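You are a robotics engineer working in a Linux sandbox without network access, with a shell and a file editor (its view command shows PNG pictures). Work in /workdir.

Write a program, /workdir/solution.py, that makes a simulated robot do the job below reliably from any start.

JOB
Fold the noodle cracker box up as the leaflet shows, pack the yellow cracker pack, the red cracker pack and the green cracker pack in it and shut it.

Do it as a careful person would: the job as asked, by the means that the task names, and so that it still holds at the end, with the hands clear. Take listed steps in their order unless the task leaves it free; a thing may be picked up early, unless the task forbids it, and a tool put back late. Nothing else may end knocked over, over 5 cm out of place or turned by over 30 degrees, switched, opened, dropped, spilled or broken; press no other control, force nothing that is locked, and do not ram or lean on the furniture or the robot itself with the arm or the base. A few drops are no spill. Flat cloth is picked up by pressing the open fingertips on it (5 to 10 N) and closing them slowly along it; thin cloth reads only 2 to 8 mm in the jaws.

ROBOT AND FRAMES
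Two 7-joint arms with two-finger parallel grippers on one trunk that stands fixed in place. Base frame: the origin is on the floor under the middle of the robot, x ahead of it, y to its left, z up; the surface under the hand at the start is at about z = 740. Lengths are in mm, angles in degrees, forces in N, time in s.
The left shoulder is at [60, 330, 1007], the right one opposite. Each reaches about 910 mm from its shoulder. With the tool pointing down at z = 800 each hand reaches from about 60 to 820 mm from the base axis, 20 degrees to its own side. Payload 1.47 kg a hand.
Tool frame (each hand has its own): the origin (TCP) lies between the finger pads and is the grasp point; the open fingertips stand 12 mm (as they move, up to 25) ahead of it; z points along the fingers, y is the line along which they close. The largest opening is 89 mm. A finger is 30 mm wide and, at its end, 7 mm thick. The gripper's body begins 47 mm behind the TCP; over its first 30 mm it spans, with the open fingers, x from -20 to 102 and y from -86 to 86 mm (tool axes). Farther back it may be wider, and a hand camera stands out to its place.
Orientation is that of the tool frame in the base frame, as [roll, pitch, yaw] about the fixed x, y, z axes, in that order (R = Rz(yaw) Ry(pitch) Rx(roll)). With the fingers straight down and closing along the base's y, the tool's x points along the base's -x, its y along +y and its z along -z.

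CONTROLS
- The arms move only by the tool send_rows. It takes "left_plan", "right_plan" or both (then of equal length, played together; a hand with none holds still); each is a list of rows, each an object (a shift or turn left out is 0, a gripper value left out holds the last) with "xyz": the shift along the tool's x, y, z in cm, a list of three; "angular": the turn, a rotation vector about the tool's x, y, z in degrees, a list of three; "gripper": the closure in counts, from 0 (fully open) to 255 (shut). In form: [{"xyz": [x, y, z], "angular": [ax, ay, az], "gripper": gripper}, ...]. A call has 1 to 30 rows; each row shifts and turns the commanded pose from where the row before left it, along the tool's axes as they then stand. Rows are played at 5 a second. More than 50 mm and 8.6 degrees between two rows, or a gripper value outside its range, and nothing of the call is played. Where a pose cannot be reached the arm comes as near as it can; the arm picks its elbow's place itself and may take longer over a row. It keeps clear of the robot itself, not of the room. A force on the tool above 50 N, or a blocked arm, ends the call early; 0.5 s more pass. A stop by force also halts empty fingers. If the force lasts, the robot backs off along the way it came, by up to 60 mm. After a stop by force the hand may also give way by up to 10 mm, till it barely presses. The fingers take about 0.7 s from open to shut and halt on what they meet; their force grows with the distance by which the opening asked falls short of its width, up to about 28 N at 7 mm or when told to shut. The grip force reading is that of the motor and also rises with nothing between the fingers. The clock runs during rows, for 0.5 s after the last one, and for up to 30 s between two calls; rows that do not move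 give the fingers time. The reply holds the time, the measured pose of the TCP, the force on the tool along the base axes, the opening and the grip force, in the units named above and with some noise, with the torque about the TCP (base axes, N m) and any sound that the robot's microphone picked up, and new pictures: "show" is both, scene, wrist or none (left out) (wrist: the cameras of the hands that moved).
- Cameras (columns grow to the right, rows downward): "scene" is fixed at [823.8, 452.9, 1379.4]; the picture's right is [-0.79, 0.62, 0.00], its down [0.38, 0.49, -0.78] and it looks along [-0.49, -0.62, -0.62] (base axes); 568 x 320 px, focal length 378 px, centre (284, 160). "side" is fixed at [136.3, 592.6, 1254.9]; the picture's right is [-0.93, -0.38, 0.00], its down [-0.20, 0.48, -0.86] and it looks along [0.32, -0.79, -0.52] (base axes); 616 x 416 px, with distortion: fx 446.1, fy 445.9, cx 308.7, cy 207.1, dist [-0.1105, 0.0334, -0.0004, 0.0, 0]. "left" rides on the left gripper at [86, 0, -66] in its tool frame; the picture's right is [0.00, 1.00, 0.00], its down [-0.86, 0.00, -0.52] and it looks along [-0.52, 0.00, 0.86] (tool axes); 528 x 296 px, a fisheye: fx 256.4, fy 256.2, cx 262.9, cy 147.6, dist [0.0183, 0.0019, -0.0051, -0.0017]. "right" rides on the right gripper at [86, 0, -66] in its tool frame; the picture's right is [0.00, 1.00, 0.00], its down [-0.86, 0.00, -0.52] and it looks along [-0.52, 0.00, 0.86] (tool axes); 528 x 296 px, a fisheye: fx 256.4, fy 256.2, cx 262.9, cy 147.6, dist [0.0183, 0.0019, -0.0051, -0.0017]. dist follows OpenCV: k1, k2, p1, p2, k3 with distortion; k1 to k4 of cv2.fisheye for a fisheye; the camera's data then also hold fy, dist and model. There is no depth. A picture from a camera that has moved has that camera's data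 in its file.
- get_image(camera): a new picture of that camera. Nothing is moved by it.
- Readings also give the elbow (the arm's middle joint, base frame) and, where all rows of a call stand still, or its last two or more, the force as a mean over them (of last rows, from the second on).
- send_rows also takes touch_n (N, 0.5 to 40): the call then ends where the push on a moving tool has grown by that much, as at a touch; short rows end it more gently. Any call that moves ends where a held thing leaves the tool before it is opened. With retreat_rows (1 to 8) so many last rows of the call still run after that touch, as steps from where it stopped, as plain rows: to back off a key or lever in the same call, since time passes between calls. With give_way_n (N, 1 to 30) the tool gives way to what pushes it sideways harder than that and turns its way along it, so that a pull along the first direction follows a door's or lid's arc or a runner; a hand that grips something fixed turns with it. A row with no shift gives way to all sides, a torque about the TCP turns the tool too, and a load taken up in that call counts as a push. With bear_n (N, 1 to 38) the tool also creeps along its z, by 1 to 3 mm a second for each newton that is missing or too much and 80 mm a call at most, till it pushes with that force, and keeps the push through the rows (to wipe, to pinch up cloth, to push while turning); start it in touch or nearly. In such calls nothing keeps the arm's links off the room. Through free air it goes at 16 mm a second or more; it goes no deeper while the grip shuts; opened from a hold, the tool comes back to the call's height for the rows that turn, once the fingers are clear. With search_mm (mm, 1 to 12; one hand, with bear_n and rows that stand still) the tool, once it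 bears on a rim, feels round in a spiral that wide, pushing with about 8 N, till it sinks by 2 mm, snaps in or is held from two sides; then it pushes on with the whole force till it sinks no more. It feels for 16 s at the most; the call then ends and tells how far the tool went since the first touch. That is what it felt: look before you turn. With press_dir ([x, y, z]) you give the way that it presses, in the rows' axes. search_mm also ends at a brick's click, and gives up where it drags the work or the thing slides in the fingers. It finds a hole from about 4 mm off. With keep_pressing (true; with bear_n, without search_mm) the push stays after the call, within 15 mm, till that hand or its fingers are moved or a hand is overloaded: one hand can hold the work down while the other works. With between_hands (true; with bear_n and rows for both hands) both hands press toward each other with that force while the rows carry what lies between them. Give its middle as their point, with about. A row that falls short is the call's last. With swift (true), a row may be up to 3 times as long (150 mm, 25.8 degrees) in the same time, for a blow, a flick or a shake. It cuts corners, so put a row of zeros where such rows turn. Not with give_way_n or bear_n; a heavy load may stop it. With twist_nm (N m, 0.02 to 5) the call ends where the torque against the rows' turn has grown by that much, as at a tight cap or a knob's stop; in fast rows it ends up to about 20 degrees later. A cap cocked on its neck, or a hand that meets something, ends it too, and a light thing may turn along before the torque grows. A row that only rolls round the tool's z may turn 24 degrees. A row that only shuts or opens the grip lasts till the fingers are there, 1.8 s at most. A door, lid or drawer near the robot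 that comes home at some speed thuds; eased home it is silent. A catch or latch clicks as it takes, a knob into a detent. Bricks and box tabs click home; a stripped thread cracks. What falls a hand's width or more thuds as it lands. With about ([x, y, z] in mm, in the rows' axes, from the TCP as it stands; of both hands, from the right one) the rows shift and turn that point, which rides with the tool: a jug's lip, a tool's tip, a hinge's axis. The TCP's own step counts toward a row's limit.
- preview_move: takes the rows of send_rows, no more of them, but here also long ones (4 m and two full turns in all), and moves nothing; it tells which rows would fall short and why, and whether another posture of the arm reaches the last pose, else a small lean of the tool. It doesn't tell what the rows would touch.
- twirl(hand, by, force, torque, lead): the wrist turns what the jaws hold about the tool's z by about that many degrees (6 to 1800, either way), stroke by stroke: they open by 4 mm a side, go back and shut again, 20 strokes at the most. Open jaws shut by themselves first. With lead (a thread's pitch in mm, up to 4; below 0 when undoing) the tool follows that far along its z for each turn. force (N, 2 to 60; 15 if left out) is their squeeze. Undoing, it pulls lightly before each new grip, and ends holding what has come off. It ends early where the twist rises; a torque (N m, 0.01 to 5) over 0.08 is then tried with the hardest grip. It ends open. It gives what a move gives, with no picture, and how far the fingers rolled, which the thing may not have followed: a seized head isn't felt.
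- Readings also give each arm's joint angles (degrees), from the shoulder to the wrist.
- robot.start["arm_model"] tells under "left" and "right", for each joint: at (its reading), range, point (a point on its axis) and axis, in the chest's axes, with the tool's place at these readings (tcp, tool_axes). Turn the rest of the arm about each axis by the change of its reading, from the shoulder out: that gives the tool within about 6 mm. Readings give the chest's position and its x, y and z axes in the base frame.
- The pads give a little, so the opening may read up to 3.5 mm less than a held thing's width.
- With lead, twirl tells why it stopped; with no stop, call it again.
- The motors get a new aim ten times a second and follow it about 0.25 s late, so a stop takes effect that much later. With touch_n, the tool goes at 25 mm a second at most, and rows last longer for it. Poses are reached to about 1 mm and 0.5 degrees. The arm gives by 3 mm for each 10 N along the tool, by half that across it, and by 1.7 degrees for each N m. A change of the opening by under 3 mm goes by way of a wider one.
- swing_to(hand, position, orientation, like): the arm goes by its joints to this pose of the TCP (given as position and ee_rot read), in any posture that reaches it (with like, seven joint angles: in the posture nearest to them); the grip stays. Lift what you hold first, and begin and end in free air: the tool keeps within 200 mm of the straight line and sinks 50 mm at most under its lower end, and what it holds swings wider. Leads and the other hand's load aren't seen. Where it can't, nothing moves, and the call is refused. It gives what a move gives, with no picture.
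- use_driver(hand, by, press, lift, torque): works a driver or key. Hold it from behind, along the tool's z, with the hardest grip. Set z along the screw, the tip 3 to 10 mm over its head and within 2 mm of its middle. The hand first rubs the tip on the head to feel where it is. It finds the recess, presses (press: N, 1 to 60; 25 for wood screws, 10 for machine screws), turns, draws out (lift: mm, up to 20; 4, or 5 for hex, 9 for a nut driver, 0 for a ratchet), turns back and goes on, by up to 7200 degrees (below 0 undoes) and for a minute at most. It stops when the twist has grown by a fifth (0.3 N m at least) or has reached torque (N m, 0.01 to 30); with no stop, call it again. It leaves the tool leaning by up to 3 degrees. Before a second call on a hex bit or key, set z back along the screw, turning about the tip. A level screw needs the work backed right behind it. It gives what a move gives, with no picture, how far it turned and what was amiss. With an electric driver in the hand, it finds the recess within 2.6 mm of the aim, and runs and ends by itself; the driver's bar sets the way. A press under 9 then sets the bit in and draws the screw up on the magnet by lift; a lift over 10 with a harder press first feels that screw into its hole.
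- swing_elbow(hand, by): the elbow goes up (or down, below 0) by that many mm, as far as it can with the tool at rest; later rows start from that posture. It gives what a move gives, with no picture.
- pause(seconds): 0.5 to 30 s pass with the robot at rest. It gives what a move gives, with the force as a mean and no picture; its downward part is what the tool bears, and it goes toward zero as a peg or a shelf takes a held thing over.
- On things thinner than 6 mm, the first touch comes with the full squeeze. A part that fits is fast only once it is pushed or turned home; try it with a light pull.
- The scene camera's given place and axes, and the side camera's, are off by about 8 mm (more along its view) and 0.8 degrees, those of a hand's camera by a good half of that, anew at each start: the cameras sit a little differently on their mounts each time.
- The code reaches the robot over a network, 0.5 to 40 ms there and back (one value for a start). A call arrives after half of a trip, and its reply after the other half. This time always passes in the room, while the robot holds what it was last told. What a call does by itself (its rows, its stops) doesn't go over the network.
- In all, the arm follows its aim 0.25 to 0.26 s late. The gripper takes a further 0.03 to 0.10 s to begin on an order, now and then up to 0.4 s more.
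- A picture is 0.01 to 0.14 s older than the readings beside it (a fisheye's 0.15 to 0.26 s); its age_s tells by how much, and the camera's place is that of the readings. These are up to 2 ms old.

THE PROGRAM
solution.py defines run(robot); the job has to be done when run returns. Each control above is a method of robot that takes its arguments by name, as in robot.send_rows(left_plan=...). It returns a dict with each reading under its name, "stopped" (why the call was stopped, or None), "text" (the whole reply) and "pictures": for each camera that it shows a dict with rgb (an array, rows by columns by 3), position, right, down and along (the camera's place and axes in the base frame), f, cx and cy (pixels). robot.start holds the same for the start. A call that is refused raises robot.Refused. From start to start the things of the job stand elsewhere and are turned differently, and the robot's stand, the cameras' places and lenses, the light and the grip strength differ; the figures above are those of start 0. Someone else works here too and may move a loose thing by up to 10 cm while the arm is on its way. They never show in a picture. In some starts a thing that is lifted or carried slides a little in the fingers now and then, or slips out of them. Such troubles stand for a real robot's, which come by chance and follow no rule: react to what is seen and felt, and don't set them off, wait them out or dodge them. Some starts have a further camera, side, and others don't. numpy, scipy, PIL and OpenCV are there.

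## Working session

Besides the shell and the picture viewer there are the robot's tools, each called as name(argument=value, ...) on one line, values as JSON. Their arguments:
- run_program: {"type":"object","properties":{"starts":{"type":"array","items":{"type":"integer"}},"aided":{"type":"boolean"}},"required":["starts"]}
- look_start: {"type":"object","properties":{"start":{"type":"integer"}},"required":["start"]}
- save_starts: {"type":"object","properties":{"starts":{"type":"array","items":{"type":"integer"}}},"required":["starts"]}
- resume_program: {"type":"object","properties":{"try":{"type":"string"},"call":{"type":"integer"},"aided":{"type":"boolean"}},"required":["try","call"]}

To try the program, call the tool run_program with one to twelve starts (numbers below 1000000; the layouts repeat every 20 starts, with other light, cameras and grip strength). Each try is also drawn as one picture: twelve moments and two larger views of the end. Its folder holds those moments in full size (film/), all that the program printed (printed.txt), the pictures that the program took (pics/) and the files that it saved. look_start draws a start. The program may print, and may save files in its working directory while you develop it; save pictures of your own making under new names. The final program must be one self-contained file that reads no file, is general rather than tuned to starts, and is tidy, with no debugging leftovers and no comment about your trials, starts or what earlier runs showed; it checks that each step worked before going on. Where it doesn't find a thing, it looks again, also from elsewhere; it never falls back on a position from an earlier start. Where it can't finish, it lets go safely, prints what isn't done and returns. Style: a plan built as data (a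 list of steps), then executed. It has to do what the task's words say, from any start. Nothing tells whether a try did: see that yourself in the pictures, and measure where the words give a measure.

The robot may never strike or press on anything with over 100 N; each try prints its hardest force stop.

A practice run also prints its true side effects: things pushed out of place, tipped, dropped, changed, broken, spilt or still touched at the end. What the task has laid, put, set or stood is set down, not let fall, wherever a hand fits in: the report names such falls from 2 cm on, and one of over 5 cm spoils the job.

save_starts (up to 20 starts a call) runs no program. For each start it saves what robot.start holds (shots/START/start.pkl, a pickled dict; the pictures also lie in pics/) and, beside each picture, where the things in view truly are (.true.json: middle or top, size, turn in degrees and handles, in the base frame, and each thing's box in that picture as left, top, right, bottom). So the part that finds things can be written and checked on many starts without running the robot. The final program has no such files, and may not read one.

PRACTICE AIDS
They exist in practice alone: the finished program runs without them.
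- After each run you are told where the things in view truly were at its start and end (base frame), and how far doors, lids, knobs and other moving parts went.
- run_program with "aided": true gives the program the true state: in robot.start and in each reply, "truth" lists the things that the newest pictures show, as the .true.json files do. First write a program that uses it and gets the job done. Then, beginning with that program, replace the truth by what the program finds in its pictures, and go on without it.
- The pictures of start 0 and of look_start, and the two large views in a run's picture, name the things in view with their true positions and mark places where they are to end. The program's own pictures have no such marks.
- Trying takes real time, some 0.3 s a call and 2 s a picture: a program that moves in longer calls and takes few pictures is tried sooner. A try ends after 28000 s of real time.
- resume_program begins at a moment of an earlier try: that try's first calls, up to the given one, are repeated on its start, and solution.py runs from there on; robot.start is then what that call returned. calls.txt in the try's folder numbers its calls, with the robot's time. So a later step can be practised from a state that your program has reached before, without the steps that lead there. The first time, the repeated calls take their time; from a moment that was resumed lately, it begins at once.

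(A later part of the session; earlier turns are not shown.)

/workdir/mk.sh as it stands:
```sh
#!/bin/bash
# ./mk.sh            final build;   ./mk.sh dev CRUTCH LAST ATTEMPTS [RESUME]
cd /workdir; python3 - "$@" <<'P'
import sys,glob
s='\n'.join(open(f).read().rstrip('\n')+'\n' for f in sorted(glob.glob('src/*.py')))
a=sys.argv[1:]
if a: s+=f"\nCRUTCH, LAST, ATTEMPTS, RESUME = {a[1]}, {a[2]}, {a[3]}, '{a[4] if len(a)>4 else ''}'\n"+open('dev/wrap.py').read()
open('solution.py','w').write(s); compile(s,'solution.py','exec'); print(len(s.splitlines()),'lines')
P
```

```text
truly, parts that move: noodle cracker box right side turns from 90 (shut) to 0 (open) degrees: 0 at the start, 0 to 157.9 on the way, 90.6 at the end; noodle cracker box inner wall turns from 90 (shut) to 0 (open) degrees: -0 at the start, -0 to 140.8 on the way, 89 at the end; noodle cracker box back wall turns from 90 (shut) to 0 (open) degrees: -0 at the start, -1 to 90.5 on the way, 90.2 at the end; noodle cracker box right back ear turns from 90 (shut) to 0 (open) degrees: 0 at the start, -69.3 to 165.3 on the way, 89.7 at the end; noodle cracker box wall top turns from 90 (shut) to 0 (open) degrees: -0 at the start, -0.3 to 91.6 on the way, 90.1 at the end; noodle cracker box front wall turns from 90 (shut) to 0 (open) degrees: -0 at the start, -0.1 to 90.7 on the way, 89.4 at the end; noodle cracker box right front ear turns from 90 (shut) to 0 (open) degrees: -0 at the start, -69.3 to 164.8 on the way, 89.6 at the end; noodle cracker box left side turns from 90 (shut) to 0 (open) degrees: 0 at the start, 0 to 157.8 on the way, 90.4 at the end
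Could not slide the blank to where both hands reach it: the fingertips do not find the table.
Could not slide the blank to where both hands reach it: the fingertips do not find the table.
The box is packed and shut.

start 208: the program ran to its end; ended at 1063 s after 734 calls; force stops 0; side effects: none; picture: runs/069_start208/film.png
truly, at the start (base frame, mm): noodle cracker box middle [500.0, -138.0, 741.0], turned -176.0 degrees; yellow cracker pack middle [308.0, 95.0, 750.0], turned -164.0 degrees; noodle cracker box inside top [500.0, -140.0, 743.0], turned -176.0 degrees; red cracker pack middle [255.0, 237.0, 750.0], turned -78.0 degrees; green cracker pack middle [452.0, 246.0, 750.0], turned -174.0 degrees; bamboo slat middle [355.0, 342.0, 756.0], turned 0.0 degrees; dowel cap middle [500.0, 380.0, 749.0], turned 90.0 degrees; noodle cracker box front wall middle [491.0, -28.0, 741.0], turned to -0.0 degrees (shut 90.0, open 0.0); noodle cracker box wall top middle [489.0, -1.0, 741.0], turned to -0.0 degrees (shut 90.0, open 0.0); dowel cap middle [555.0, 380.0, 749.0], turned 90.0 degrees; noodle cracker box right side middle [374.0, -148.0, 741.0], turned to 0.0 degrees (shut 90.0, open 0.0); noodle cracker box right front ear middle [366.0, -36.0, 741.0], turned to -0.0 degrees (shut 90.0, open 0.0); bamboo slat middle [355.0, 396.0, 756.0], turned 0.0 degrees; noodle cracker box inner wall middle [487.0, 26.0, 741.0], turned to -0.0 degrees (shut 90.0, open 0.0); dowel cap middle [500.0, 435.0, 749.0], turned 90.0 degrees; dowel cap middle [555.0, 435.0, 749.0], turned 90.0 degrees
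truly, at the end (base frame, mm): noodle cracker box middle [373.0, 83.0, 741.0], turned -174.0 degrees; yellow cracker pack middle [316.0, 75.0, 753.0], turned -82.0 degrees; noodle cracker box inside top [373.0, 81.0, 743.0], turned -174.0 degrees; red cracker pack middle [430.0, 88.0, 753.0], turned -84.0 degrees; green cracker pack middle [374.0, 79.0, 753.0], turned 97.0 degrees; noodle cracker box wall top middle [364.0, 166.0, 790.0], turned to 89.7 degrees (shut 90.0, open 0.0); noodle cracker box right lid wing middle [276.0, 70.0, 770.0], turned to 87.9 degrees (shut 90.0, open 0.0); noodle cracker box lid middle [374.0, 78.0, 789.0], turned to 90.1 degrees (shut 90.0, open 0.0); noodle cracker box right side middle [273.0, 72.0, 766.0], turned to 90.6 degrees (shut 90.0, open 0.0); noodle cracker box right front ear middle [292.0, 158.0, 765.0], turned to 89.6 degrees (shut 90.0, open 0.0); noodle cracker box lid flap middle [365.0, 156.0, 769.0], turned to 98.8 degrees (shut 90.0, open 0.0); noodle cracker box front wall middle [364.0, 169.0, 766.0], turned to 89.4 degrees (shut 90.0, open 0.0); noodle cracker box inner wall middle [364.0, 162.0, 766.0], turned to 89.5 degrees (shut 90.0, open 0.0); noodle cracker box right back ear middle [308.0, -8.0, 765.0], turned to 89.8 degrees (shut 90.0, open 0.0); noodle cracker box left front ear middle [436.0, 174.0, 765.0], turned to 89.6 degrees (shut 90.0, open 0.0); noodle cracker box back wall middle [383.0, -3.0, 766.0], turned to 90.3 degrees (shut 90.0, open 0.0)
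truly, parts that move: noodle cracker box front wall turns from 90 (shut) to 0 (open) degrees: -0 at the start, -0.1 to 90.7 on the way, 89.4 at the end; noodle cracker box wall top turns from 90 (shut) to 0 (open) degrees: -0 at the start, -0.3 to 91.1 on the way, 89.7 at the end; noodle cracker box right side turns from 90 (shut) to 0 (open) degrees: 0 at the start, 0 to 158.3 on the way, 90.6 at the end; noodle cracker box right front ear turns from 90 (shut) to 0 (open) degrees: -0 at the start, -70.4 to 164.6 on the way, 89.6 at the end; noodle cracker box inner wall turns from 90 (shut) to 0 (open) degrees: -0 at the start, -0 to 140.7 on the way, 89.5 at the end; noodle cracker box back wall turns from 90 (shut) to 0 (open) degrees: -0 at the start, -0.8 to 90.5 on the way, 90.3 at the end; noodle cracker box left side turns from 90 (shut) to 0 (open) degrees: 0 at the start, 0 to 158.3 on the way, 90.5 at the end; noodle cracker box left front ear turns from 90 (shut) to 0 (open) degrees: -0 at the start, -70.2 to 166.1 on the way, 89.6 at the end
The box is packed and shut.

start 209: the program ran to its end; ended at 1080 s after 760 calls; force stops 0; side effects: none; picture: runs/069_start209/film.png
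truly, at the start (base frame, mm): noodle cracker box middle [413.0, -185.0, 741.0], turned 158.0 degrees; yellow cracker pack middle [324.0, 42.0, 750.0], turned 26.0 degrees; noodle cracker box inside top [412.0, -186.0, 743.0], turned 158.0 degrees; red cracker pack middle [296.0, 214.0, 750.0], turned -11.0 degrees; green cracker pack middle [498.0, 177.0, 750.0], turned 52.0 degrees; dowel cap middle [500.0, 330.0, 749.0], turned 90.0 degrees; dowel cap middle [555.0, 330.0, 749.0], turned 90.0 degrees; dowel cap middle [500.0, 385.0, 749.0], turned 90.0 degrees; dowel cap middle [555.0, 385.0, 749.0], turned 90.0 degrees; bamboo slat middle [355.0, 292.0, 756.0], turned 0.0 degrees; noodle cracker box front wall middle [455.0, -82.0, 741.0], turned to -0.0 degrees (shut 90.0, open 0.0); noodle cracker box wall top middle [465.0, -57.0, 741.0], turned to -0.0 degrees (shut 90.0, open 0.0); bamboo slat middle [355.0, 346.0, 756.0], turned 0.0 degrees; noodle cracker box left side middle [529.0, -232.0, 741.0], turned to 0.0 degrees (shut 90.0, open 0.0); noodle cracker box inner wall middle [475.0, -32.0, 741.0], turned to -0.0 degrees (shut 90.0, open 0.0); noodle cracker box right side middle [296.0, -137.0, 741.0], turned to 0.0 degrees (shut 90.0, open 0.0)
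truly, at the end (base frame, mm): noodle cracker box middle [373.0, 81.0, 741.0], turned -174.0 degrees; yellow cracker pack middle [317.0, 73.0, 753.0], turned 97.0 degrees; noodle cracker box inside top [373.0, 79.0, 743.0], turned -174.0 degrees; red cracker pack middle [428.0, 87.0, 753.0], turned -84.0 degrees; green cracker pack middle [372.0, 79.0, 753.0], turned 96.0 degrees; noodle cracker box wall top middle [363.0, 164.0, 790.0], turned to 89.6 degrees (shut 90.0, open 0.0); noodle cracker box right lid wing middle [276.0, 68.0, 770.0], turned to 87.9 degrees (shut 90.0, open 0.0); noodle cracker box lid middle [373.0, 76.0, 788.0], turned to 90.5 degrees (shut 90.0, open 0.0); noodle cracker box right side middle [272.0, 70.0, 766.0], turned to 90.4 degrees (shut 90.0, open 0.0); noodle cracker box right front ear middle [292.0, 156.0, 765.0], turned to 89.6 degrees (shut 90.0, open 0.0); noodle cracker box front wall middle [363.0, 167.0, 766.0], turned to 89.4 degrees (shut 90.0, open 0.0); noodle cracker box lid flap middle [365.0, 153.0, 768.0], turned to 99.6 degrees (shut 90.0, open 0.0); noodle cracker box inner wall middle [364.0, 160.0, 766.0], turned to 89.5 degrees (shut 90.0, open 0.0); noodle cracker box right back ear middle [308.0, -10.0, 765.0], turned to 89.8 degrees (shut 90.0, open 0.0); noodle cracker box left front ear middle [435.0, 172.0, 765.0], turned to 89.6 degrees (shut 90.0, open 0.0); noodle cracker box back wall middle [382.0, -5.0, 766.0], turned to 90.3 degrees (shut 90.0, open 0.0)
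truly, parts that move: noodle cracker box front wall turns from 90 (shut) to 0 (open) degrees: -0 at the start, -0.1 to 90.7 on the way, 89.4 at the end; noodle cracker box wall top turns from 90 (shut) to 0 (open) degrees: -0 at the start, -1 to 91.1 on the way, 89.6 at the end; noodle cracker box left side turns from 90 (shut) to 0 (open) degrees: 0 at the start, -0.1 to 155.9 on the way, 90.2 at the end; noodle cracker box inner wall turns from 90 (shut) to 0 (open) degrees: -0 at the start, -0 to 140.3 on the way, 89.5 at the end; noodle cracker box right side turns from 90 (shut) to 0 (open) degrees: 0 at the start, 0 to 157.6 on the way, 90.4 at the end; noodle cracker box back wall turns from 90 (shut) to 0 (open) degrees: -0 at the start, -0.8 to 90.5 on the way, 90.3 at the end; noodle cracker box left front ear turns from 90 (shut) to 0 (open) degrees: -0 at the start, -61.8 to 165.8 on the way, 89.6 at the end; noodle cracker box right front ear turns from 90 (shut) to 0 (open) degrees: -0 at the start, -68.2 to 171.6 on the way, 89.6 at the end
The box is packed and shut.

start 211: the program ran to its end; ended at 1208 s after 880 calls; force stops 0; side effects: none; picture: runs/069_start211/film.png
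truly, at the start (base frame, mm): noodle cracker box middle [437.0, -174.0, 741.0], turned 170.0 degrees; yellow cracker pack middle [398.0, 75.0, 750.0], turned -178.0 degrees; noodle cracker box inside top [436.0, -176.0, 743.0], turned 170.0 degrees; red cracker pack middle [385.0, 222.0, 750.0], turned 165.0 degrees; green cracker pack middle [568.0, 142.0, 750.0], turned 18.0 degrees; bamboo slat middle [405.0, 292.0, 756.0], turned 0.0 degrees; bamboo slat middle [405.0, 346.0, 756.0], turned 0.0 degrees; noodle cracker box front wall middle [456.0, -65.0, 741.0], turned to -0.0 degrees (shut 90.0, open 0.0); noodle cracker box back wall middle [418.0, -283.0, 741.0], turned to -0.0 degrees (shut 90.0, open 0.0); noodle cracker box right side middle [313.0, -152.0, 741.0], turned to 0.0 degrees (shut 90.0, open 0.0); noodle cracker box left side middle [561.0, -196.0, 741.0], turned to 0.0 degrees (shut 90.0, open 0.0); noodle cracker box wall top middle [461.0, -38.0, 741.0], turned to -0.0 degrees (shut 90.0, open 0.0); dowel cap middle [550.0, 330.0, 749.0], turned 90.0 degrees; noodle cracker box right front ear middle [333.0, -41.0, 741.0], turned to -0.0 degrees (shut 90.0, open 0.0); noodle cracker box right back ear middle [294.0, -261.0, 741.0], turned to 0.0 degrees (shut 90.0, open 0.0); noodle cracker box inner wall middle [465.0, -11.0, 741.0], turned to -0.0 degrees (shut 90.0, open 0.0)
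truly, at the end (base frame, mm): noodle cracker box middle [368.0, 81.0, 741.0], turned -173.0 degrees; yellow cracker pack middle [313.0, 73.0, 753.0], turned -82.0 degrees; noodle cracker box inside top [369.0, 79.0, 743.0], turned -173.0 degrees; red cracker pack middle [425.0, 87.0, 753.0], turned 97.0 degrees; green cracker pack middle [368.0, 83.0, 753.0], turned 97.0 degrees; noodle cracker box wall top middle [359.0, 164.0, 790.0], turned to 89.5 degrees (shut 90.0, open 0.0); noodle cracker box right lid wing middle [272.0, 68.0, 770.0], turned to 87.9 degrees (shut 90.0, open 0.0); noodle cracker box lid middle [369.0, 76.0, 789.0], turned to 90.3 degrees (shut 90.0, open 0.0); noodle cracker box right side middle [268.0, 69.0, 766.0], turned to 90.6 degrees (shut 90.0, open 0.0); noodle cracker box lid flap middle [360.0, 154.0, 769.0], turned to 99.3 degrees (shut 90.0, open 0.0); noodle cracker box right front ear middle [287.0, 156.0, 765.0], turned to 89.6 degrees (shut 90.0, open 0.0); noodle cracker box front wall middle [358.0, 167.0, 766.0], turned to 89.4 degrees (shut 90.0, open 0.0); noodle cracker box inner wall middle [359.0, 160.0, 766.0], turned to 89.7 degrees (shut 90.0, open 0.0); noodle cracker box right back ear middle [304.0, -10.0, 765.0], turned to 89.7 degrees (shut 90.0, open 0.0); noodle cracker box left front ear middle [430.0, 172.0, 765.0], turned to 89.6 degrees (shut 90.0, open 0.0); noodle cracker box back wall middle [378.0, -5.0, 766.0], turned to 90.2 degrees (shut 90.0, open 0.0)
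truly, parts that move: noodle cracker box front wall turns from 90 (shut) to 0 (open) degrees: -0 at the start, -0.1 to 90.7 on the way, 89.4 at the end; noodle cracker box back wall turns from 90 (shut) to 0 (open) degrees: -0 at the start, -1.1 to 90.5 on the way, 90.2 at the end; noodle cracker box right side turns from 90 (shut) to 0 (open) degrees: 0 at the start, -0.1 to 158.8 on the way, 90.6 at the end; noodle cracker box left side turns from 90 (shut) to 0 (open) degrees: 0 at the start, -0.2 to 156.7 on the way, 90.5 at the end; noodle cracker box wall top turns from 90 (shut) to 0 (open) degrees: -0 at the start, -0.3 to 91 on the way, 89.5 at the end; noodle cracker box right front ear turns from 90 (shut) to 0 (open) degrees: -0 at the start, -72 to 165.8 on the way, 89.6 at the end; noodle cracker box right back ear turns from 90 (shut) to 0 (open) degrees: 0 at the start, -71.9 to 164.3 on the way, 89.7 at the end; noodle cracker box inner wall turns from 90 (shut) to 0 (open) degrees: -0 at the start, -0 to 140.1 on the way, 89.7 at the end
Could not fold up the near side: the near side stands at -1 degrees only.
Could not make room between them: the packs are not far enough apart.
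The box is packed and shut.

start 212: the program ran to its end; ended at 1089 s after 764 calls; force stops 0; side effects: none; picture: runs/069_start212/film.png
truly, at the start (base frame, mm): noodle cracker box middle [395.0, -134.0, 741.0], turned 177.0 degrees; yellow cracker pack middle [407.0, 103.0, 750.0], turned -6.0 degrees; noodle cracker box inside top [394.0, -135.0, 743.0], turned 177.0 degrees; red cracker pack middle [405.0, 223.0, 750.0], turned 162.0 degrees; green cracker pack middle [589.0, 224.0, 750.0], turned 23.0 degrees; bamboo slat middle [405.0, 342.0, 756.0], turned 0.0 degrees; bamboo slat middle [405.0, 396.0, 756.0], turned 0.0 degrees; dowel cap middle [550.0, 380.0, 749.0], turned 90.0 degrees; noodle cracker box left side middle [520.0, -141.0, 741.0], turned to 0.0 degrees (shut 90.0, open 0.0); noodle cracker box back wall middle [388.0, -244.0, 741.0], turned to -0.0 degrees (shut 90.0, open 0.0); dowel cap middle [605.0, 380.0, 749.0], turned 90.0 degrees; noodle cracker box left back ear middle [513.0, -251.0, 741.0], turned to 0.0 degrees (shut 90.0, open 0.0); noodle cracker box front wall middle [401.0, -23.0, 741.0], turned to -0.0 degrees (shut 90.0, open 0.0); bamboo slat middle [405.0, 450.0, 756.0], turned 0.0 degrees; dowel cap middle [550.0, 435.0, 749.0], turned 90.0 degrees; noodle cracker box left front ear middle [527.0, -29.0, 741.0], turned to -0.0 degrees (shut 90.0, open 0.0)
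truly, at the end (base frame, mm): noodle cracker box middle [372.0, 85.0, 741.0], turned -174.0 degrees; yellow cracker pack middle [316.0, 78.0, 753.0], turned 96.0 degrees; noodle cracker box inside top [372.0, 83.0, 743.0], turned -174.0 degrees; red cracker pack middle [426.0, 90.0, 753.0], turned 95.0 degrees; green cracker pack middle [371.0, 82.0, 753.0], turned 96.0 degrees; noodle cracker box wall top middle [363.0, 168.0, 790.0], turned to 89.4 degrees (shut 90.0, open 0.0); noodle cracker box lid middle [372.0, 80.0, 789.0], turned to 90.1 degrees (shut 90.0, open 0.0); noodle cracker box right lid wing middle [275.0, 73.0, 770.0], turned to 87.9 degrees (shut 90.0, open 0.0); noodle cracker box right side middle [271.0, 75.0, 766.0], turned to 90.4 degrees (shut 90.0, open 0.0); noodle cracker box right front ear middle [292.0, 161.0, 765.0], turned to 89.6 degrees (shut 90.0, open 0.0); noodle cracker box lid flap middle [365.0, 158.0, 769.0], turned to 98.9 degrees (shut 90.0, open 0.0); noodle cracker box front wall middle [363.0, 171.0, 766.0], turned to 89.4 degrees (shut 90.0, open 0.0); noodle cracker box inner wall middle [364.0, 164.0, 766.0], turned to 89.7 degrees (shut 90.0, open 0.0); noodle cracker box right back ear middle [307.0, -6.0, 765.0], turned to 89.8 degrees (shut 90.0, open 0.0); noodle cracker box left front ear middle [435.0, 175.0, 766.0], turned to 89.6 degrees (shut 90.0, open 0.0); noodle cracker box back wall middle [381.0, -1.0, 766.0], turned to 90.3 degrees (shut 90.0, open 0.0)
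truly, parts that move: noodle cracker box left side turns from 90 (shut) to 0 (open) degrees: 0 at the start, 0 to 158.2 on the way, 89.9 at the end; noodle cracker box back wall turns from 90 (shut) to 0 (open) degrees: -0 at the start, -1.4 to 90.5 on the way, 90.3 at the end; noodle cracker box left back ear turns from 90 (shut) to 0 (open) degrees: 0 at the start, -69.8 to 164.3 on the way, 89.8 at the end; noodle cracker box front wall turns from 90 (shut) to 0 (open) degrees: -0 at the start, -0.1 to 90.7 on the way, 89.4 at the end; noodle cracker box left front ear turns from 90 (shut) to 0 (open) degrees: -0 at the start, -69.8 to 165.1 on the way, 89.6 at the end; noodle cracker box wall top turns from 90 (shut) to 0 (open) degrees: -0 at the start, -0.2 to 90.9 on the way, 89.4 at the end; noodle cracker box right side turns from 90 (shut) to 0 (open) degrees: 0 at the start, 0 to 157.7 on the way, 90.4 at the end; noodle cracker box inner wall turns from 90 (shut) to 0 (open) degrees: -0 at the start, -0 to 140.4 on the way, 89.7 at the end
The box is packed and shut.

start 213: the program ran to its end; ended at 1145 s after 798 calls; force stops 0; side effects: none; picture: runs/069_start213/film.png
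truly, at the start (base frame, mm): noodle cracker box middle [404.0, -216.0, 741.0], turned -158.0 degrees; yellow cracker pack middle [351.0, 81.0, 750.0], turned 90.0 degrees; noodle cracker box inside top [404.0, -217.0, 743.0], turned -158.0 degrees; red cracker pack middle [474.0, 85.0, 750.0], turned -102.0 degrees; green cracker pack middle [282.0, 88.0, 750.0], turned -91.0 degrees; noodle cracker box back wall middle [446.0, -318.0, 741.0], turned to -0.0 degrees (shut 90.0, open 0.0); noodle cracker box left back ear middle [562.0, -270.0, 741.0], turned to 0.0 degrees (shut 90.0, open 0.0); noodle cracker box lid middle [486.0, -416.0, 741.0], turned to 0.0 degrees (shut 90.0, open 0.0); noodle cracker box left lid wing middle [594.0, -374.0, 741.0], turned to 0.0 degrees (shut 90.0, open 0.0); noodle cracker box left side middle [520.0, -168.0, 741.0], turned to 0.0 degrees (shut 90.0, open 0.0); noodle cracker box right back ear middle [330.0, -366.0, 741.0], turned to 0.0 degrees (shut 90.0, open 0.0); bamboo slat middle [405.0, 192.0, 756.0], turned 0.0 degrees; noodle cracker box right lid wing middle [381.0, -463.0, 741.0], turned to 0.0 degrees (shut 90.0, open 0.0); box leaflet middle [761.0, -373.0, 873.0], turned -78.0 degrees; noodle cracker box inner wall middle [341.0, -63.0, 741.0], turned to -0.0 degrees (shut 90.0, open 0.0); noodle cracker box lid flap middle [525.0, -509.0, 741.0], turned to 0.0 degrees (shut 90.0, open 0.0)
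truly, at the end (base frame, mm): noodle cracker box middle [371.0, 80.0, 741.0], turned -179.0 degrees; yellow cracker pack middle [317.0, 75.0, 753.0], turned 93.0 degrees; noodle cracker box inside top [371.0, 78.0, 743.0], turned -179.0 degrees; red cracker pack middle [429.0, 81.0, 753.0], turned -89.0 degrees; green cracker pack middle [371.0, 77.0, 753.0], turned -89.0 degrees; noodle cracker box wall top middle [369.0, 163.0, 790.0], turned to 89.7 degrees (shut 90.0, open 0.0); noodle cracker box right lid wing middle [274.0, 76.0, 770.0], turned to 87.9 degrees (shut 90.0, open 0.0); noodle cracker box lid middle [371.0, 75.0, 789.0], turned to 90.2 degrees (shut 90.0, open 0.0); noodle cracker box right side middle [270.0, 77.0, 766.0], turned to 90.3 degrees (shut 90.0, open 0.0); noodle cracker box right front ear middle [297.0, 161.0, 765.0], turned to 89.6 degrees (shut 90.0, open 0.0); noodle cracker box lid flap middle [370.0, 153.0, 769.0], turned to 99.1 degrees (shut 90.0, open 0.0); noodle cracker box front wall middle [369.0, 166.0, 766.0], turned to 89.4 degrees (shut 90.0, open 0.0); noodle cracker box inner wall middle [369.0, 159.0, 766.0], turned to 89.5 degrees (shut 90.0, open 0.0); noodle cracker box right back ear middle [299.0, -5.0, 765.0], turned to 89.8 degrees (shut 90.0, open 0.0); bamboo slat middle [405.0, 192.0, 756.0], turned 0.0 degrees; bamboo slat middle [405.0, 246.0, 756.0], turned 0.0 degrees
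truly, parts that move: noodle cracker box back wall turns from 90 (shut) to 0 (open) degrees: -0 at the start, -1.4 to 90.5 on the way, 90.3 at the end; noodle cracker box left back ear turns from 90 (shut) to 0 (open) degrees: 0 at the start, -69.1 to 165.7 on the way, 89.8 at the end; noodle cracker box lid turns from 90 (shut) to 0 (open) degrees: 0 at the start, -0.4 to 90.2 on the way, 90.2 at the end; noodle cracker box left lid wing turns from 90 (shut) to 0 (open) degrees: 0 at the start, 0 to 104.9 on the way, 87.9 at the end; noodle cracker box left side turns from 90 (shut) to 0 (open) degrees: 0 at the start, -0.1 to 158 on the way, 90.3 at the end; noodle cracker box right back ear turns from 90 (shut) to 0 (open) degrees: 0 at the start, -71.5 to 165.2 on the way, 89.8 at the end; noodle cracker box right lid wing turns from 90 (shut) to 0 (open) degrees: 0 at the start, 0 to 101.8 on the way, 87.9 at the end; noodle cracker box inner wall turns from 90 (shut) to 0 (open) degrees: -0 at the start, -0 to 140.9 on the way, 89.5 at the end
Could not fold up the near side: the near side stands at 0 degrees only.
The box is packed and shut.

start 215: the program ran to its end; ended at 1039 s after 731 calls; force stops 0; side effects: none; picture: runs/069_start215/film.png
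truly, at the start (base frame, mm): noodle cracker box middle [499.0, -191.0, 741.0], turned 173.0 degrees; yellow cracker pack middle [431.0, 118.0, 750.0], turned 27.0 degrees; noodle cracker box inside top [498.0, -192.0, 743.0], turned 173.0 degrees; red cracker pack middle [444.0, 223.0, 750.0], turned 10.0 degrees; green cracker pack middle [588.0, 81.0, 750.0], turned -61.0 degrees; noodle cracker box right side middle [374.0, -176.0, 741.0], turned to 0.0 degrees (shut 90.0, open 0.0); noodle cracker box right back ear middle [361.0, -286.0, 741.0], turned to 0.0 degrees (shut 90.0, open 0.0); bamboo slat middle [405.0, 292.0, 756.0], turned 0.0 degrees; noodle cracker box back wall middle [486.0, -301.0, 741.0], turned to -0.0 degrees (shut 90.0, open 0.0); noodle cracker box right front ear middle [387.0, -65.0, 741.0], turned to -0.0 degrees (shut 90.0, open 0.0); bamboo slat middle [405.0, 346.0, 756.0], turned 0.0 degrees; noodle cracker box front wall middle [511.0, -81.0, 741.0], turned to -0.0 degrees (shut 90.0, open 0.0); noodle cracker box right lid wing middle [358.0, -395.0, 741.0], turned to 0.0 degrees (shut 90.0, open 0.0); noodle cracker box wall top middle [515.0, -53.0, 741.0], turned to -0.0 degrees (shut 90.0, open 0.0); dowel cap middle [550.0, 330.0, 749.0], turned 90.0 degrees; noodle cracker box lid middle [474.0, -406.0, 741.0], turned to 0.0 degrees (shut 90.0, open 0.0)
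truly, at the end (base frame, mm): noodle cracker box middle [377.0, 79.0, 741.0], turned -173.0 degrees; yellow cracker pack middle [320.0, 71.0, 753.0], turned 95.0 degrees; noodle cracker box inside top [377.0, 77.0, 743.0], turned -173.0 degrees; red cracker pack middle [432.0, 85.0, 753.0], turned 99.0 degrees; green cracker pack middle [375.0, 75.0, 753.0], turned -82.0 degrees; noodle cracker box wall top middle [366.0, 162.0, 790.0], turned to 89.9 degrees (shut 90.0, open 0.0); noodle cracker box right lid wing middle [280.0, 65.0, 770.0], turned to 87.9 degrees (shut 90.0, open 0.0); noodle cracker box lid middle [377.0, 74.0, 789.0], turned to 90.5 degrees (shut 90.0, open 0.0); noodle cracker box right side middle [276.0, 66.0, 766.0], turned to 90.5 degrees (shut 90.0, open 0.0); noodle cracker box right front ear middle [295.0, 153.0, 765.0], turned to 89.6 degrees (shut 90.0, open 0.0); noodle cracker box front wall middle [366.0, 165.0, 766.0], turned to 89.4 degrees (shut 90.0, open 0.0); noodle cracker box lid flap middle [368.0, 152.0, 768.0], turned to 98.0 degrees (shut 90.0, open 0.0); noodle cracker box inner wall middle [367.0, 158.0, 766.0], turned to 89.2 degrees (shut 90.0, open 0.0); noodle cracker box right back ear middle [313.0, -13.0, 765.0], turned to 89.7 degrees (shut 90.0, open 0.0); noodle cracker box left front ear middle [438.0, 171.0, 766.0], turned to 89.6 degrees (shut 90.0, open 0.0); noodle cracker box back wall middle [388.0, -7.0, 766.0], turned to 90.2 degrees (shut 90.0, open 0.0)
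truly, parts that move: noodle cracker box right side turns from 90 (shut) to 0 (open) degrees: 0 at the start, 0 to 158 on the way, 90.5 at the end; noodle cracker box right back ear turns from 90 (shut) to 0 (open) degrees: 0 at the start, -69.3 to 165.1 on the way, 89.7 at the end; noodle cracker box back wall turns from 90 (shut) to 0 (open) degrees: -0 at the start, -0.9 to 90.5 on the way, 90.2 at the end; noodle cracker box right front ear turns from 90 (shut) to 0 (open) degrees: -0 at the start, -69.4 to 165.2 on the way, 89.6 at the end; noodle cracker box front wall turns from 90 (shut) to 0 (open) degrees: -0 at the start, -0.1 to 90.7 on the way, 89.4 at the end; noodle cracker box right lid wing turns from 90 (shut) to 0 (open) degrees: 0 at the start, 0 to 104.8 on the way, 87.9 at the end; noodle cracker box wall top turns from 90 (shut) to 0 (open) degrees: -0 at the start, -0.3 to 91.6 on the way, 89.9 at the end; noodle cracker box lid turns from 90 (shut) to 0 (open) degrees: 0 at the start, -0.3 to 90.5 on the way, 90.5 at the end
The box is packed and shut.

start 216: the program ran to its end; ended at 1199 s after 876 calls; force stops 0; side effects: none; picture: runs/069_start216/film.png
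truly, at the start (base frame, mm): noodle cracker box middle [454.0, -158.0, 741.0], turned -159.0 degrees; yellow cracker pack middle [389.0, 67.0, 750.0], turned -162.0 degrees; noodle cracker box inside top [455.0, -160.0, 743.0], turned -159.0 degrees; red cracker pack middle [371.0, 185.0, 750.0], turned 14.0 degrees; green cracker pack middle [663.0, 73.0, 750.0], turned -121.0 degrees; noodle cracker box back wall middle [493.0, -262.0, 741.0], turned to -0.0 degrees (shut 90.0, open 0.0); noodle cracker box left back ear middle [611.0, -217.0, 741.0], turned to 0.0 degrees (shut 90.0, open 0.0); noodle cracker box lid middle [531.0, -361.0, 741.0], turned to 0.0 degrees (shut 90.0, open 0.0); box leaflet middle [764.0, -266.0, 873.0], turned -81.0 degrees; noodle cracker box left lid wing middle [640.0, -323.0, 741.0], turned to 0.0 degrees (shut 90.0, open 0.0); noodle cracker box left side middle [572.0, -114.0, 741.0], turned to 0.0 degrees (shut 90.0, open 0.0); noodle cracker box right back ear middle [376.0, -306.0, 741.0], turned to 0.0 degrees (shut 90.0, open 0.0); noodle cracker box right lid wing middle [424.0, -404.0, 741.0], turned to 0.0 degrees (shut 90.0, open 0.0); noodle cracker box right side middle [337.0, -203.0, 741.0], turned to 0.0 degrees (shut 90.0, open 0.0); noodle cracker box lid flap middle [566.0, -455.0, 741.0], turned to 0.0 degrees (shut 90.0, open 0.0); bamboo slat middle [405.0, 292.0, 756.0], turned 0.0 degrees
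truly, at the end (base frame, mm): noodle cracker box middle [375.0, 82.0, 741.0], turned -172.0 degrees; yellow cracker pack middle [319.0, 73.0, 753.0], turned -83.0 degrees; noodle cracker box inside top [375.0, 80.0, 743.0], turned -172.0 degrees; red cracker pack middle [431.0, 88.0, 753.0], turned 97.0 degrees; green cracker pack middle [374.0, 79.0, 753.0], turned -83.0 degrees; noodle cracker box wall top middle [364.0, 165.0, 790.0], turned to 89.7 degrees (shut 90.0, open 0.0); noodle cracker box lid middle [376.0, 77.0, 788.0], turned to 90.8 degrees (shut 90.0, open 0.0); noodle cracker box right lid wing middle [279.0, 67.0, 769.0], turned to 87.9 degrees (shut 90.0, open 0.0); noodle cracker box right side middle [275.0, 69.0, 766.0], turned to 90.6 degrees (shut 90.0, open 0.0); noodle cracker box right front ear middle [293.0, 155.0, 765.0], turned to 89.6 degrees (shut 90.0, open 0.0); noodle cracker box front wall middle [364.0, 168.0, 766.0], turned to 89.4 degrees (shut 90.0, open 0.0); noodle cracker box inner wall middle [365.0, 161.0, 766.0], turned to 89.4 degrees (shut 90.0, open 0.0); noodle cracker box lid flap middle [366.0, 155.0, 767.0], turned to 97.8 degrees (shut 90.0, open 0.0); noodle cracker box right back ear middle [313.0, -10.0, 765.0], turned to 89.7 degrees (shut 90.0, open 0.0); noodle cracker box left front ear middle [436.0, 174.0, 765.0], turned to 89.6 degrees (shut 90.0, open 0.0); noodle cracker box back wall middle [387.0, -4.0, 766.0], turned to 90.2 degrees (shut 90.0, open 0.0)
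truly, parts that move: noodle cracker box back wall turns from 90 (shut) to 0 (open) degrees: -0 at the start, -1.3 to 90.5 on the way, 90.2 at the end; noodle cracker box left back ear turns from 90 (shut) to 0 (open) degrees: 0 at the start, -68.5 to 166.2 on the way, 89.7 at the end; noodle cracker box lid turns from 90 (shut) to 0 (open) degrees: 0 at the start, -0.4 to 90.8 on the way, 90.8 at the end; noodle cracker box left lid wing turns from 90 (shut) to 0 (open) degrees: 0 at the start, 0 to 106.8 on the way, 87.9 at the end; noodle cracker box left side turns from 90 (shut) to 0 (open) degrees: 0 at the start, 0 to 157.8 on the way, 90.8 at the end; noodle cracker box right back ear turns from 90 (shut) to 0 (open) degrees: 0 at the start, -70.4 to 164.7 on the way, 89.7 at the end; noodle cracker box right lid wing turns from 90 (shut) to 0 (open) degrees: 0 at the start, 0 to 103.1 on the way, 87.9 at the end; noodle cracker box right side turns from 90 (shut) to 0 (open) degrees: 0 at the start, -0.1 to 158.3 on the way, 90.6 at the end
Could not slide the blank to where both hands reach it: the fingertips do not find the table.
Could not slide the blank to where both hands reach it: the fingertips do not find the table.
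Could not turn in the near front ear: the near front ear jams.
The box is packed and shut.

start 218: the program ran to its end; ended at 1292 s after 883 calls; force stops 1, the hardest at 50 N; side effects: none; picture: runs/069_start218/film.png
truly, at the start (base frame, mm): noodle cracker box middle [442.0, -292.0, 741.0], turned 148.0 degrees; yellow cracker pack middle [344.0, 33.0, 750.0], turned 25.0 degrees; noodle cracker box inside top [441.0, -293.0, 743.0], turned 148.0 degrees; red cracker pack middle [386.0, 220.0, 750.0], turned 4.0 degrees; green cracker pack middle [566.0, -1.0, 750.0], turned -86.0 degrees; bamboo slat middle [405.0, 292.0, 756.0], turned 0.0 degrees; noodle cracker box back wall middle [384.0, -386.0, 741.0], turned to -0.0 degrees (shut 90.0, open 0.0); noodle cracker box right back ear middle [277.0, -319.0, 741.0], turned to 0.0 degrees (shut 90.0, open 0.0); noodle cracker box right side middle [335.0, -225.0, 741.0], turned to 0.0 degrees (shut 90.0, open 0.0); bamboo slat middle [405.0, 346.0, 756.0], turned 0.0 degrees; noodle cracker box right front ear middle [394.0, -130.0, 741.0], turned to -0.0 degrees (shut 90.0, open 0.0); dowel cap middle [550.0, 330.0, 749.0], turned 90.0 degrees; noodle cracker box left back ear middle [491.0, -451.0, 741.0], turned to 0.0 degrees (shut 90.0, open 0.0); noodle cracker box left side middle [549.0, -358.0, 741.0], turned to 0.0 degrees (shut 90.0, open 0.0); noodle cracker box lid middle [328.0, -475.0, 741.0], turned to -0.0 degrees (shut 90.0, open 0.0); noodle cracker box front wall middle [500.0, -197.0, 741.0], turned to -0.0 degrees (shut 90.0, open 0.0)
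truly, at the end (base frame, mm): noodle cracker box middle [372.0, 82.0, 741.0], turned -175.0 degrees; yellow cracker pack middle [318.0, 75.0, 753.0], turned 95.0 degrees; noodle cracker box inside top [372.0, 80.0, 743.0], turned -175.0 degrees; red cracker pack middle [428.0, 86.0, 753.0], turned 92.0 degrees; green cracker pack middle [373.0, 80.0, 753.0], turned -84.0 degrees; noodle cracker box wall top middle [364.0, 165.0, 790.0], turned to 89.5 degrees (shut 90.0, open 0.0); noodle cracker box right lid wing middle [275.0, 71.0, 770.0], turned to 87.9 degrees (shut 90.0, open 0.0); noodle cracker box lid middle [373.0, 77.0, 789.0], turned to 90.2 degrees (shut 90.0, open 0.0); noodle cracker box right side middle [271.0, 72.0, 766.0], turned to 90.5 degrees (shut 90.0, open 0.0); noodle cracker box right front ear middle [293.0, 158.0, 765.0], turned to 89.6 degrees (shut 90.0, open 0.0); noodle cracker box lid flap middle [365.0, 155.0, 769.0], turned to 98.5 degrees (shut 90.0, open 0.0); noodle cracker box front wall middle [364.0, 168.0, 766.0], turned to 89.4 degrees (shut 90.0, open 0.0); noodle cracker box inner wall middle [365.0, 161.0, 766.0], turned to 89.6 degrees (shut 90.0, open 0.0); noodle cracker box right back ear middle [306.0, -8.0, 765.0], turned to 89.8 degrees (shut 90.0, open 0.0); noodle cracker box left front ear middle [436.0, 172.0, 766.0], turned to 89.6 degrees (shut 90.0, open 0.0); noodle cracker box back wall middle [380.0, -4.0, 766.0], turned to 90.3 degrees (shut 90.0, open 0.0)
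truly, parts that move: noodle cracker box back wall turns from 90 (shut) to 0 (open) degrees: -0 at the start, -1.5 to 90.5 on the way, 90.3 at the end; noodle cracker box right back ear turns from 90 (shut) to 0 (open) degrees: 0 at the start, -69.6 to 164.5 on the way, 89.8 at the end; noodle cracker box right side turns from 90 (shut) to 0 (open) degrees: 0 at the start, -0.1 to 158 on the way, 90.5 at the end; noodle cracker box right front ear turns from 90 (shut) to 0 (open) degrees: -0 at the start, -69.6 to 164.7 on the way, 89.6 at the end; noodle cracker box left back ear turns from 90 (shut) to 0 (open) degrees: 0 at the start, -54.6 to 165.2 on the way, 89.8 at the end; noodle cracker box left side turns from 90 (shut) to 0 (open) degrees: 0 at the start, 0 to 153.8 on the way, 89.9 at the end; noodle cracker box lid turns from 90 (shut) to 0 (open) degrees: -0 at the start, -0.7 to 90.2 on the way, 90.2 at the end; noodle cracker box front wall turns from 90 (shut) to 0 (open) degrees: -0 at the start, -0.1 to 90.7 on the way, 89.4 at the end
Could not fold up the near side: the near side stands at 8 degrees only.
Could not fold the inner wall over the ears and lock its tabs: a pose is out of reach.
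Could not fold the inner wall over the ears and lock its tabs: the inner wall does not close on the ears.
The box is packed and shut.

start 219: the program ran to its end; ended at 1111 s after 763 calls; force stops 0; side effects: none; picture: runs/069_start219/film.png
truly, at the start (base frame, mm): noodle cracker box middle [370.0, -202.0, 741.0], turned -171.0 degrees; yellow cracker pack middle [357.0, 48.0, 750.0], turned 2.0 degrees; noodle cracker box inside top [370.0, -203.0, 743.0], turned -171.0 degrees; red cracker pack middle [306.0, 154.0, 750.0], turned -17.0 degrees; green cracker pack middle [552.0, 100.0, 750.0], turned 29.0 degrees; noodle cracker box left back ear middle [511.0, -291.0, 741.0], turned to 0.0 degrees (shut 90.0, open 0.0); noodle cracker box back wall middle [387.0, -311.0, 741.0], turned to -0.0 degrees (shut 90.0, open 0.0); noodle cracker box left side middle [494.0, -182.0, 741.0], turned to 0.0 degrees (shut 90.0, open 0.0); bamboo slat middle [355.0, 242.0, 756.0], turned 0.0 degrees; noodle cracker box left lid wing middle [518.0, -400.0, 741.0], turned to 0.0 degrees (shut 90.0, open 0.0); dowel cap middle [500.0, 280.0, 749.0], turned 90.0 degrees; noodle cracker box lid middle [404.0, -415.0, 741.0], turned to 0.0 degrees (shut 90.0, open 0.0); noodle cracker box left front ear middle [476.0, -71.0, 741.0], turned to -0.0 degrees (shut 90.0, open 0.0); noodle cracker box inner wall middle [344.0, -39.0, 741.0], turned to -0.0 degrees (shut 90.0, open 0.0); box leaflet middle [715.0, -222.0, 873.0], turned -85.0 degrees; dowel cap middle [555.0, 280.0, 749.0], turned 90.0 degrees
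truly, at the end (base frame, mm): noodle cracker box middle [372.0, 83.0, 741.0], turned -175.0 degrees; yellow cracker pack middle [314.0, 74.0, 753.0], turned 95.0 degrees; noodle cracker box inside top [372.0, 81.0, 743.0], turned -175.0 degrees; red cracker pack middle [428.0, 86.0, 753.0], turned -85.0 degrees; green cracker pack middle [371.0, 83.0, 753.0], turned 95.0 degrees; noodle cracker box wall top middle [364.0, 166.0, 790.0], turned to 89.8 degrees (shut 90.0, open 0.0); noodle cracker box right lid wing middle [275.0, 72.0, 770.0], turned to 87.8 degrees (shut 90.0, open 0.0); noodle cracker box lid middle [372.0, 78.0, 788.0], turned to 90.5 degrees (shut 90.0, open 0.0); noodle cracker box right side middle [271.0, 74.0, 766.0], turned to 89.9 degrees (shut 90.0, open 0.0); noodle cracker box right front ear middle [292.0, 159.0, 766.0], turned to 89.6 degrees (shut 90.0, open 0.0); noodle cracker box front wall middle [364.0, 169.0, 766.0], turned to 89.4 degrees (shut 90.0, open 0.0); noodle cracker box lid flap middle [365.0, 155.0, 768.0], turned to 100.4 degrees (shut 90.0, open 0.0); noodle cracker box inner wall middle [365.0, 162.0, 766.0], turned to 89.3 degrees (shut 90.0, open 0.0); noodle cracker box right back ear middle [305.0, -7.0, 765.0], turned to 89.8 degrees (shut 90.0, open 0.0); bamboo slat middle [355.0, 242.0, 756.0], turned 0.0 degrees; noodle cracker box left front ear middle [436.0, 172.0, 765.0], turned to 89.6 degrees (shut 90.0, open 0.0)
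truly, parts that move: noodle cracker box left back ear turns from 90 (shut) to 0 (open) degrees: 0 at the start, -68 to 164.3 on the way, 89.8 at the end; noodle cracker box back wall turns from 90 (shut) to 0 (open) degrees: -0 at the start, -1 to 90.5 on the way, 90.3 at the end; noodle cracker box left side turns from 90 (shut) to 0 (open) degrees: 0 at the start, 0 to 157.7 on the way, 90.5 at the end; noodle cracker box left lid wing turns from 90 (shut) to 0 (open) degrees: 0 at the start, 0 to 104.2 on the way, 87.9 at the end; noodle cracker box lid turns from 90 (shut) to 0 (open) degrees: 0 at the start, -0.3 to 90.5 on the way, 90.5 at the end; noodle cracker box left front ear turns from 90 (shut) to 0 (open) degrees: -0 at the start, -68.1 to 168.8 on the way, 89.6 at the end; noodle cracker box inner wall turns from 90 (shut) to 0 (open) degrees: -0 at the start, -0 to 140.2 on the way, 89.3 at the end; noodle cracker box right back ear turns from 90 (shut) to 0 (open) degrees: 0 at the start, -69.1 to 164.9 on the way, 89.8 at the end
Could not fold the inner wall over the ears and lock its tabs: a pose is out of reach.
The box is packed and shut.
```

```bash
cd /workdir; ls runs/069_start213; ls runs/069_start213/film; sed -n 90,125p runs/069_start213/calls.txt | cut -c1-260
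```

```text
calls.txt
film
film.png
pics
printed.txt
solution.py
00_0s.png
01_35s.png
02_85s.png
03_125s.png
04_182s.png
05_286s.png
06_391s.png
07_600s.png
08_701s.png
09_821s.png
10_1011s.png
11_1145s.png
90 118.2 s get_image
91 119.7 s send_rows
92 119.7 s get_image
93 122.7 s send_rows
94 123.4 s send_rows
95 124.1 s send_rows
96 125.4 s send_rows
97 127.5 s send_rows
98 129.1 s send_rows
99 130.6 s send_rows
100 131.5 s send_rows
101 137.0 s pause
102 138.7 s send_rows
103 139.6 s send_rows
104 140.9 s send_rows
105 142.7 s send_rows
106 143.4 s send_rows
107 144.3 s send_rows
108 144.3 s get_image
109 148.5 s send_rows
110 148.5 s get_image
111 152.6 s send_rows
112 152.7 s get_image
113 156.3 s send_rows
114 157.1 s send_rows
115 158.2 s send_rows
116 161.9 s send_rows
117 162.6 s send_rows
118 163.7 s send_rows
119 163.8 s get_image
120 165.1 s send_rows
121 167.0 s send_rows
122 169.7 s send_rows
123 171.3 s send_rows
124 174.8 s send_rows
125 175.7 s send_rows
```

View /workdir/runs/069_start213/film.png

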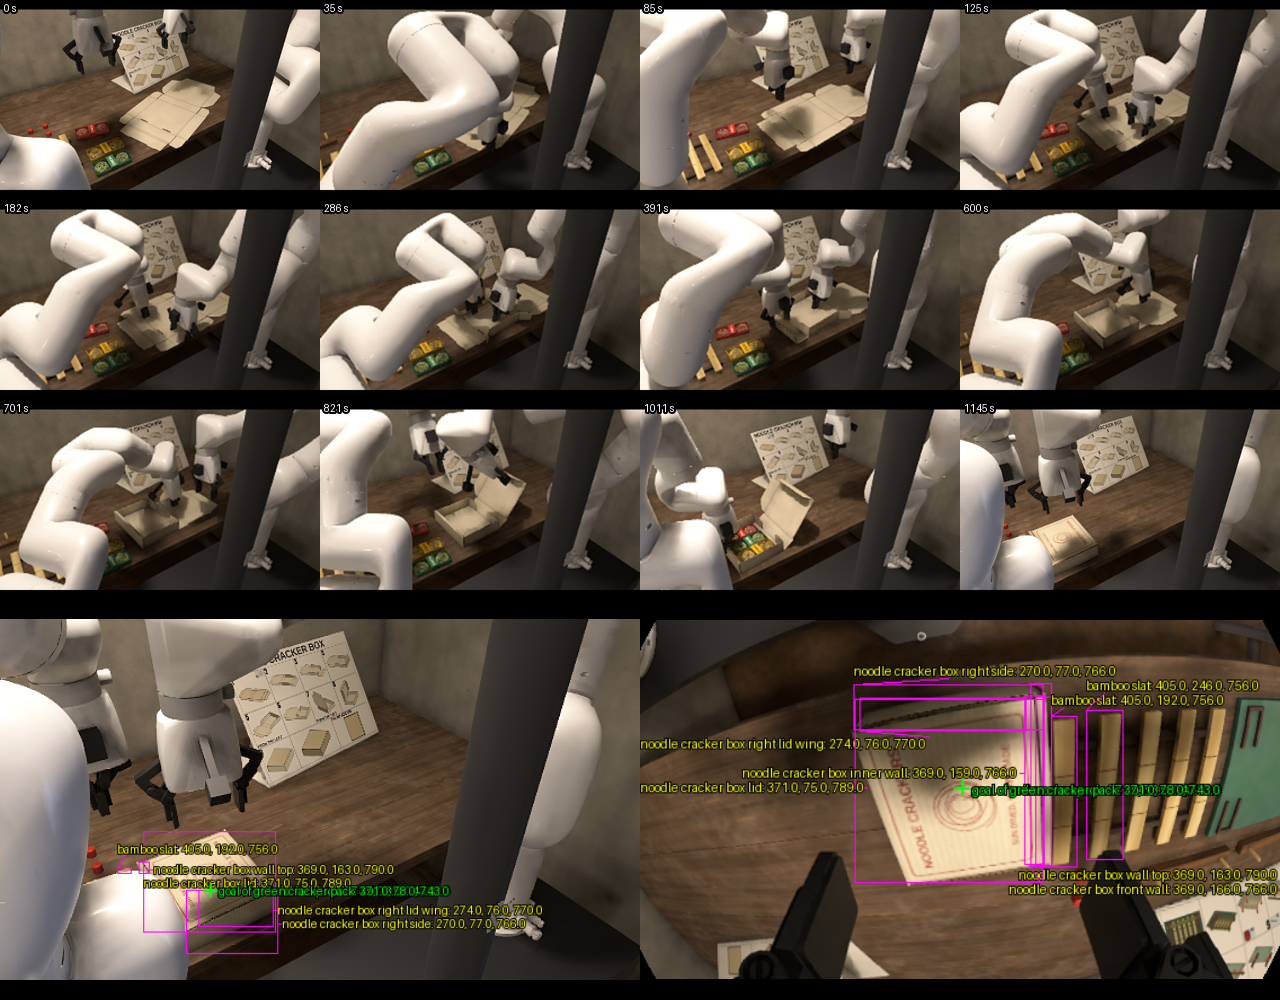

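```bash
cd /workdir; ./mk.sh dev 0 9 4
```

```text
1917 lines
```

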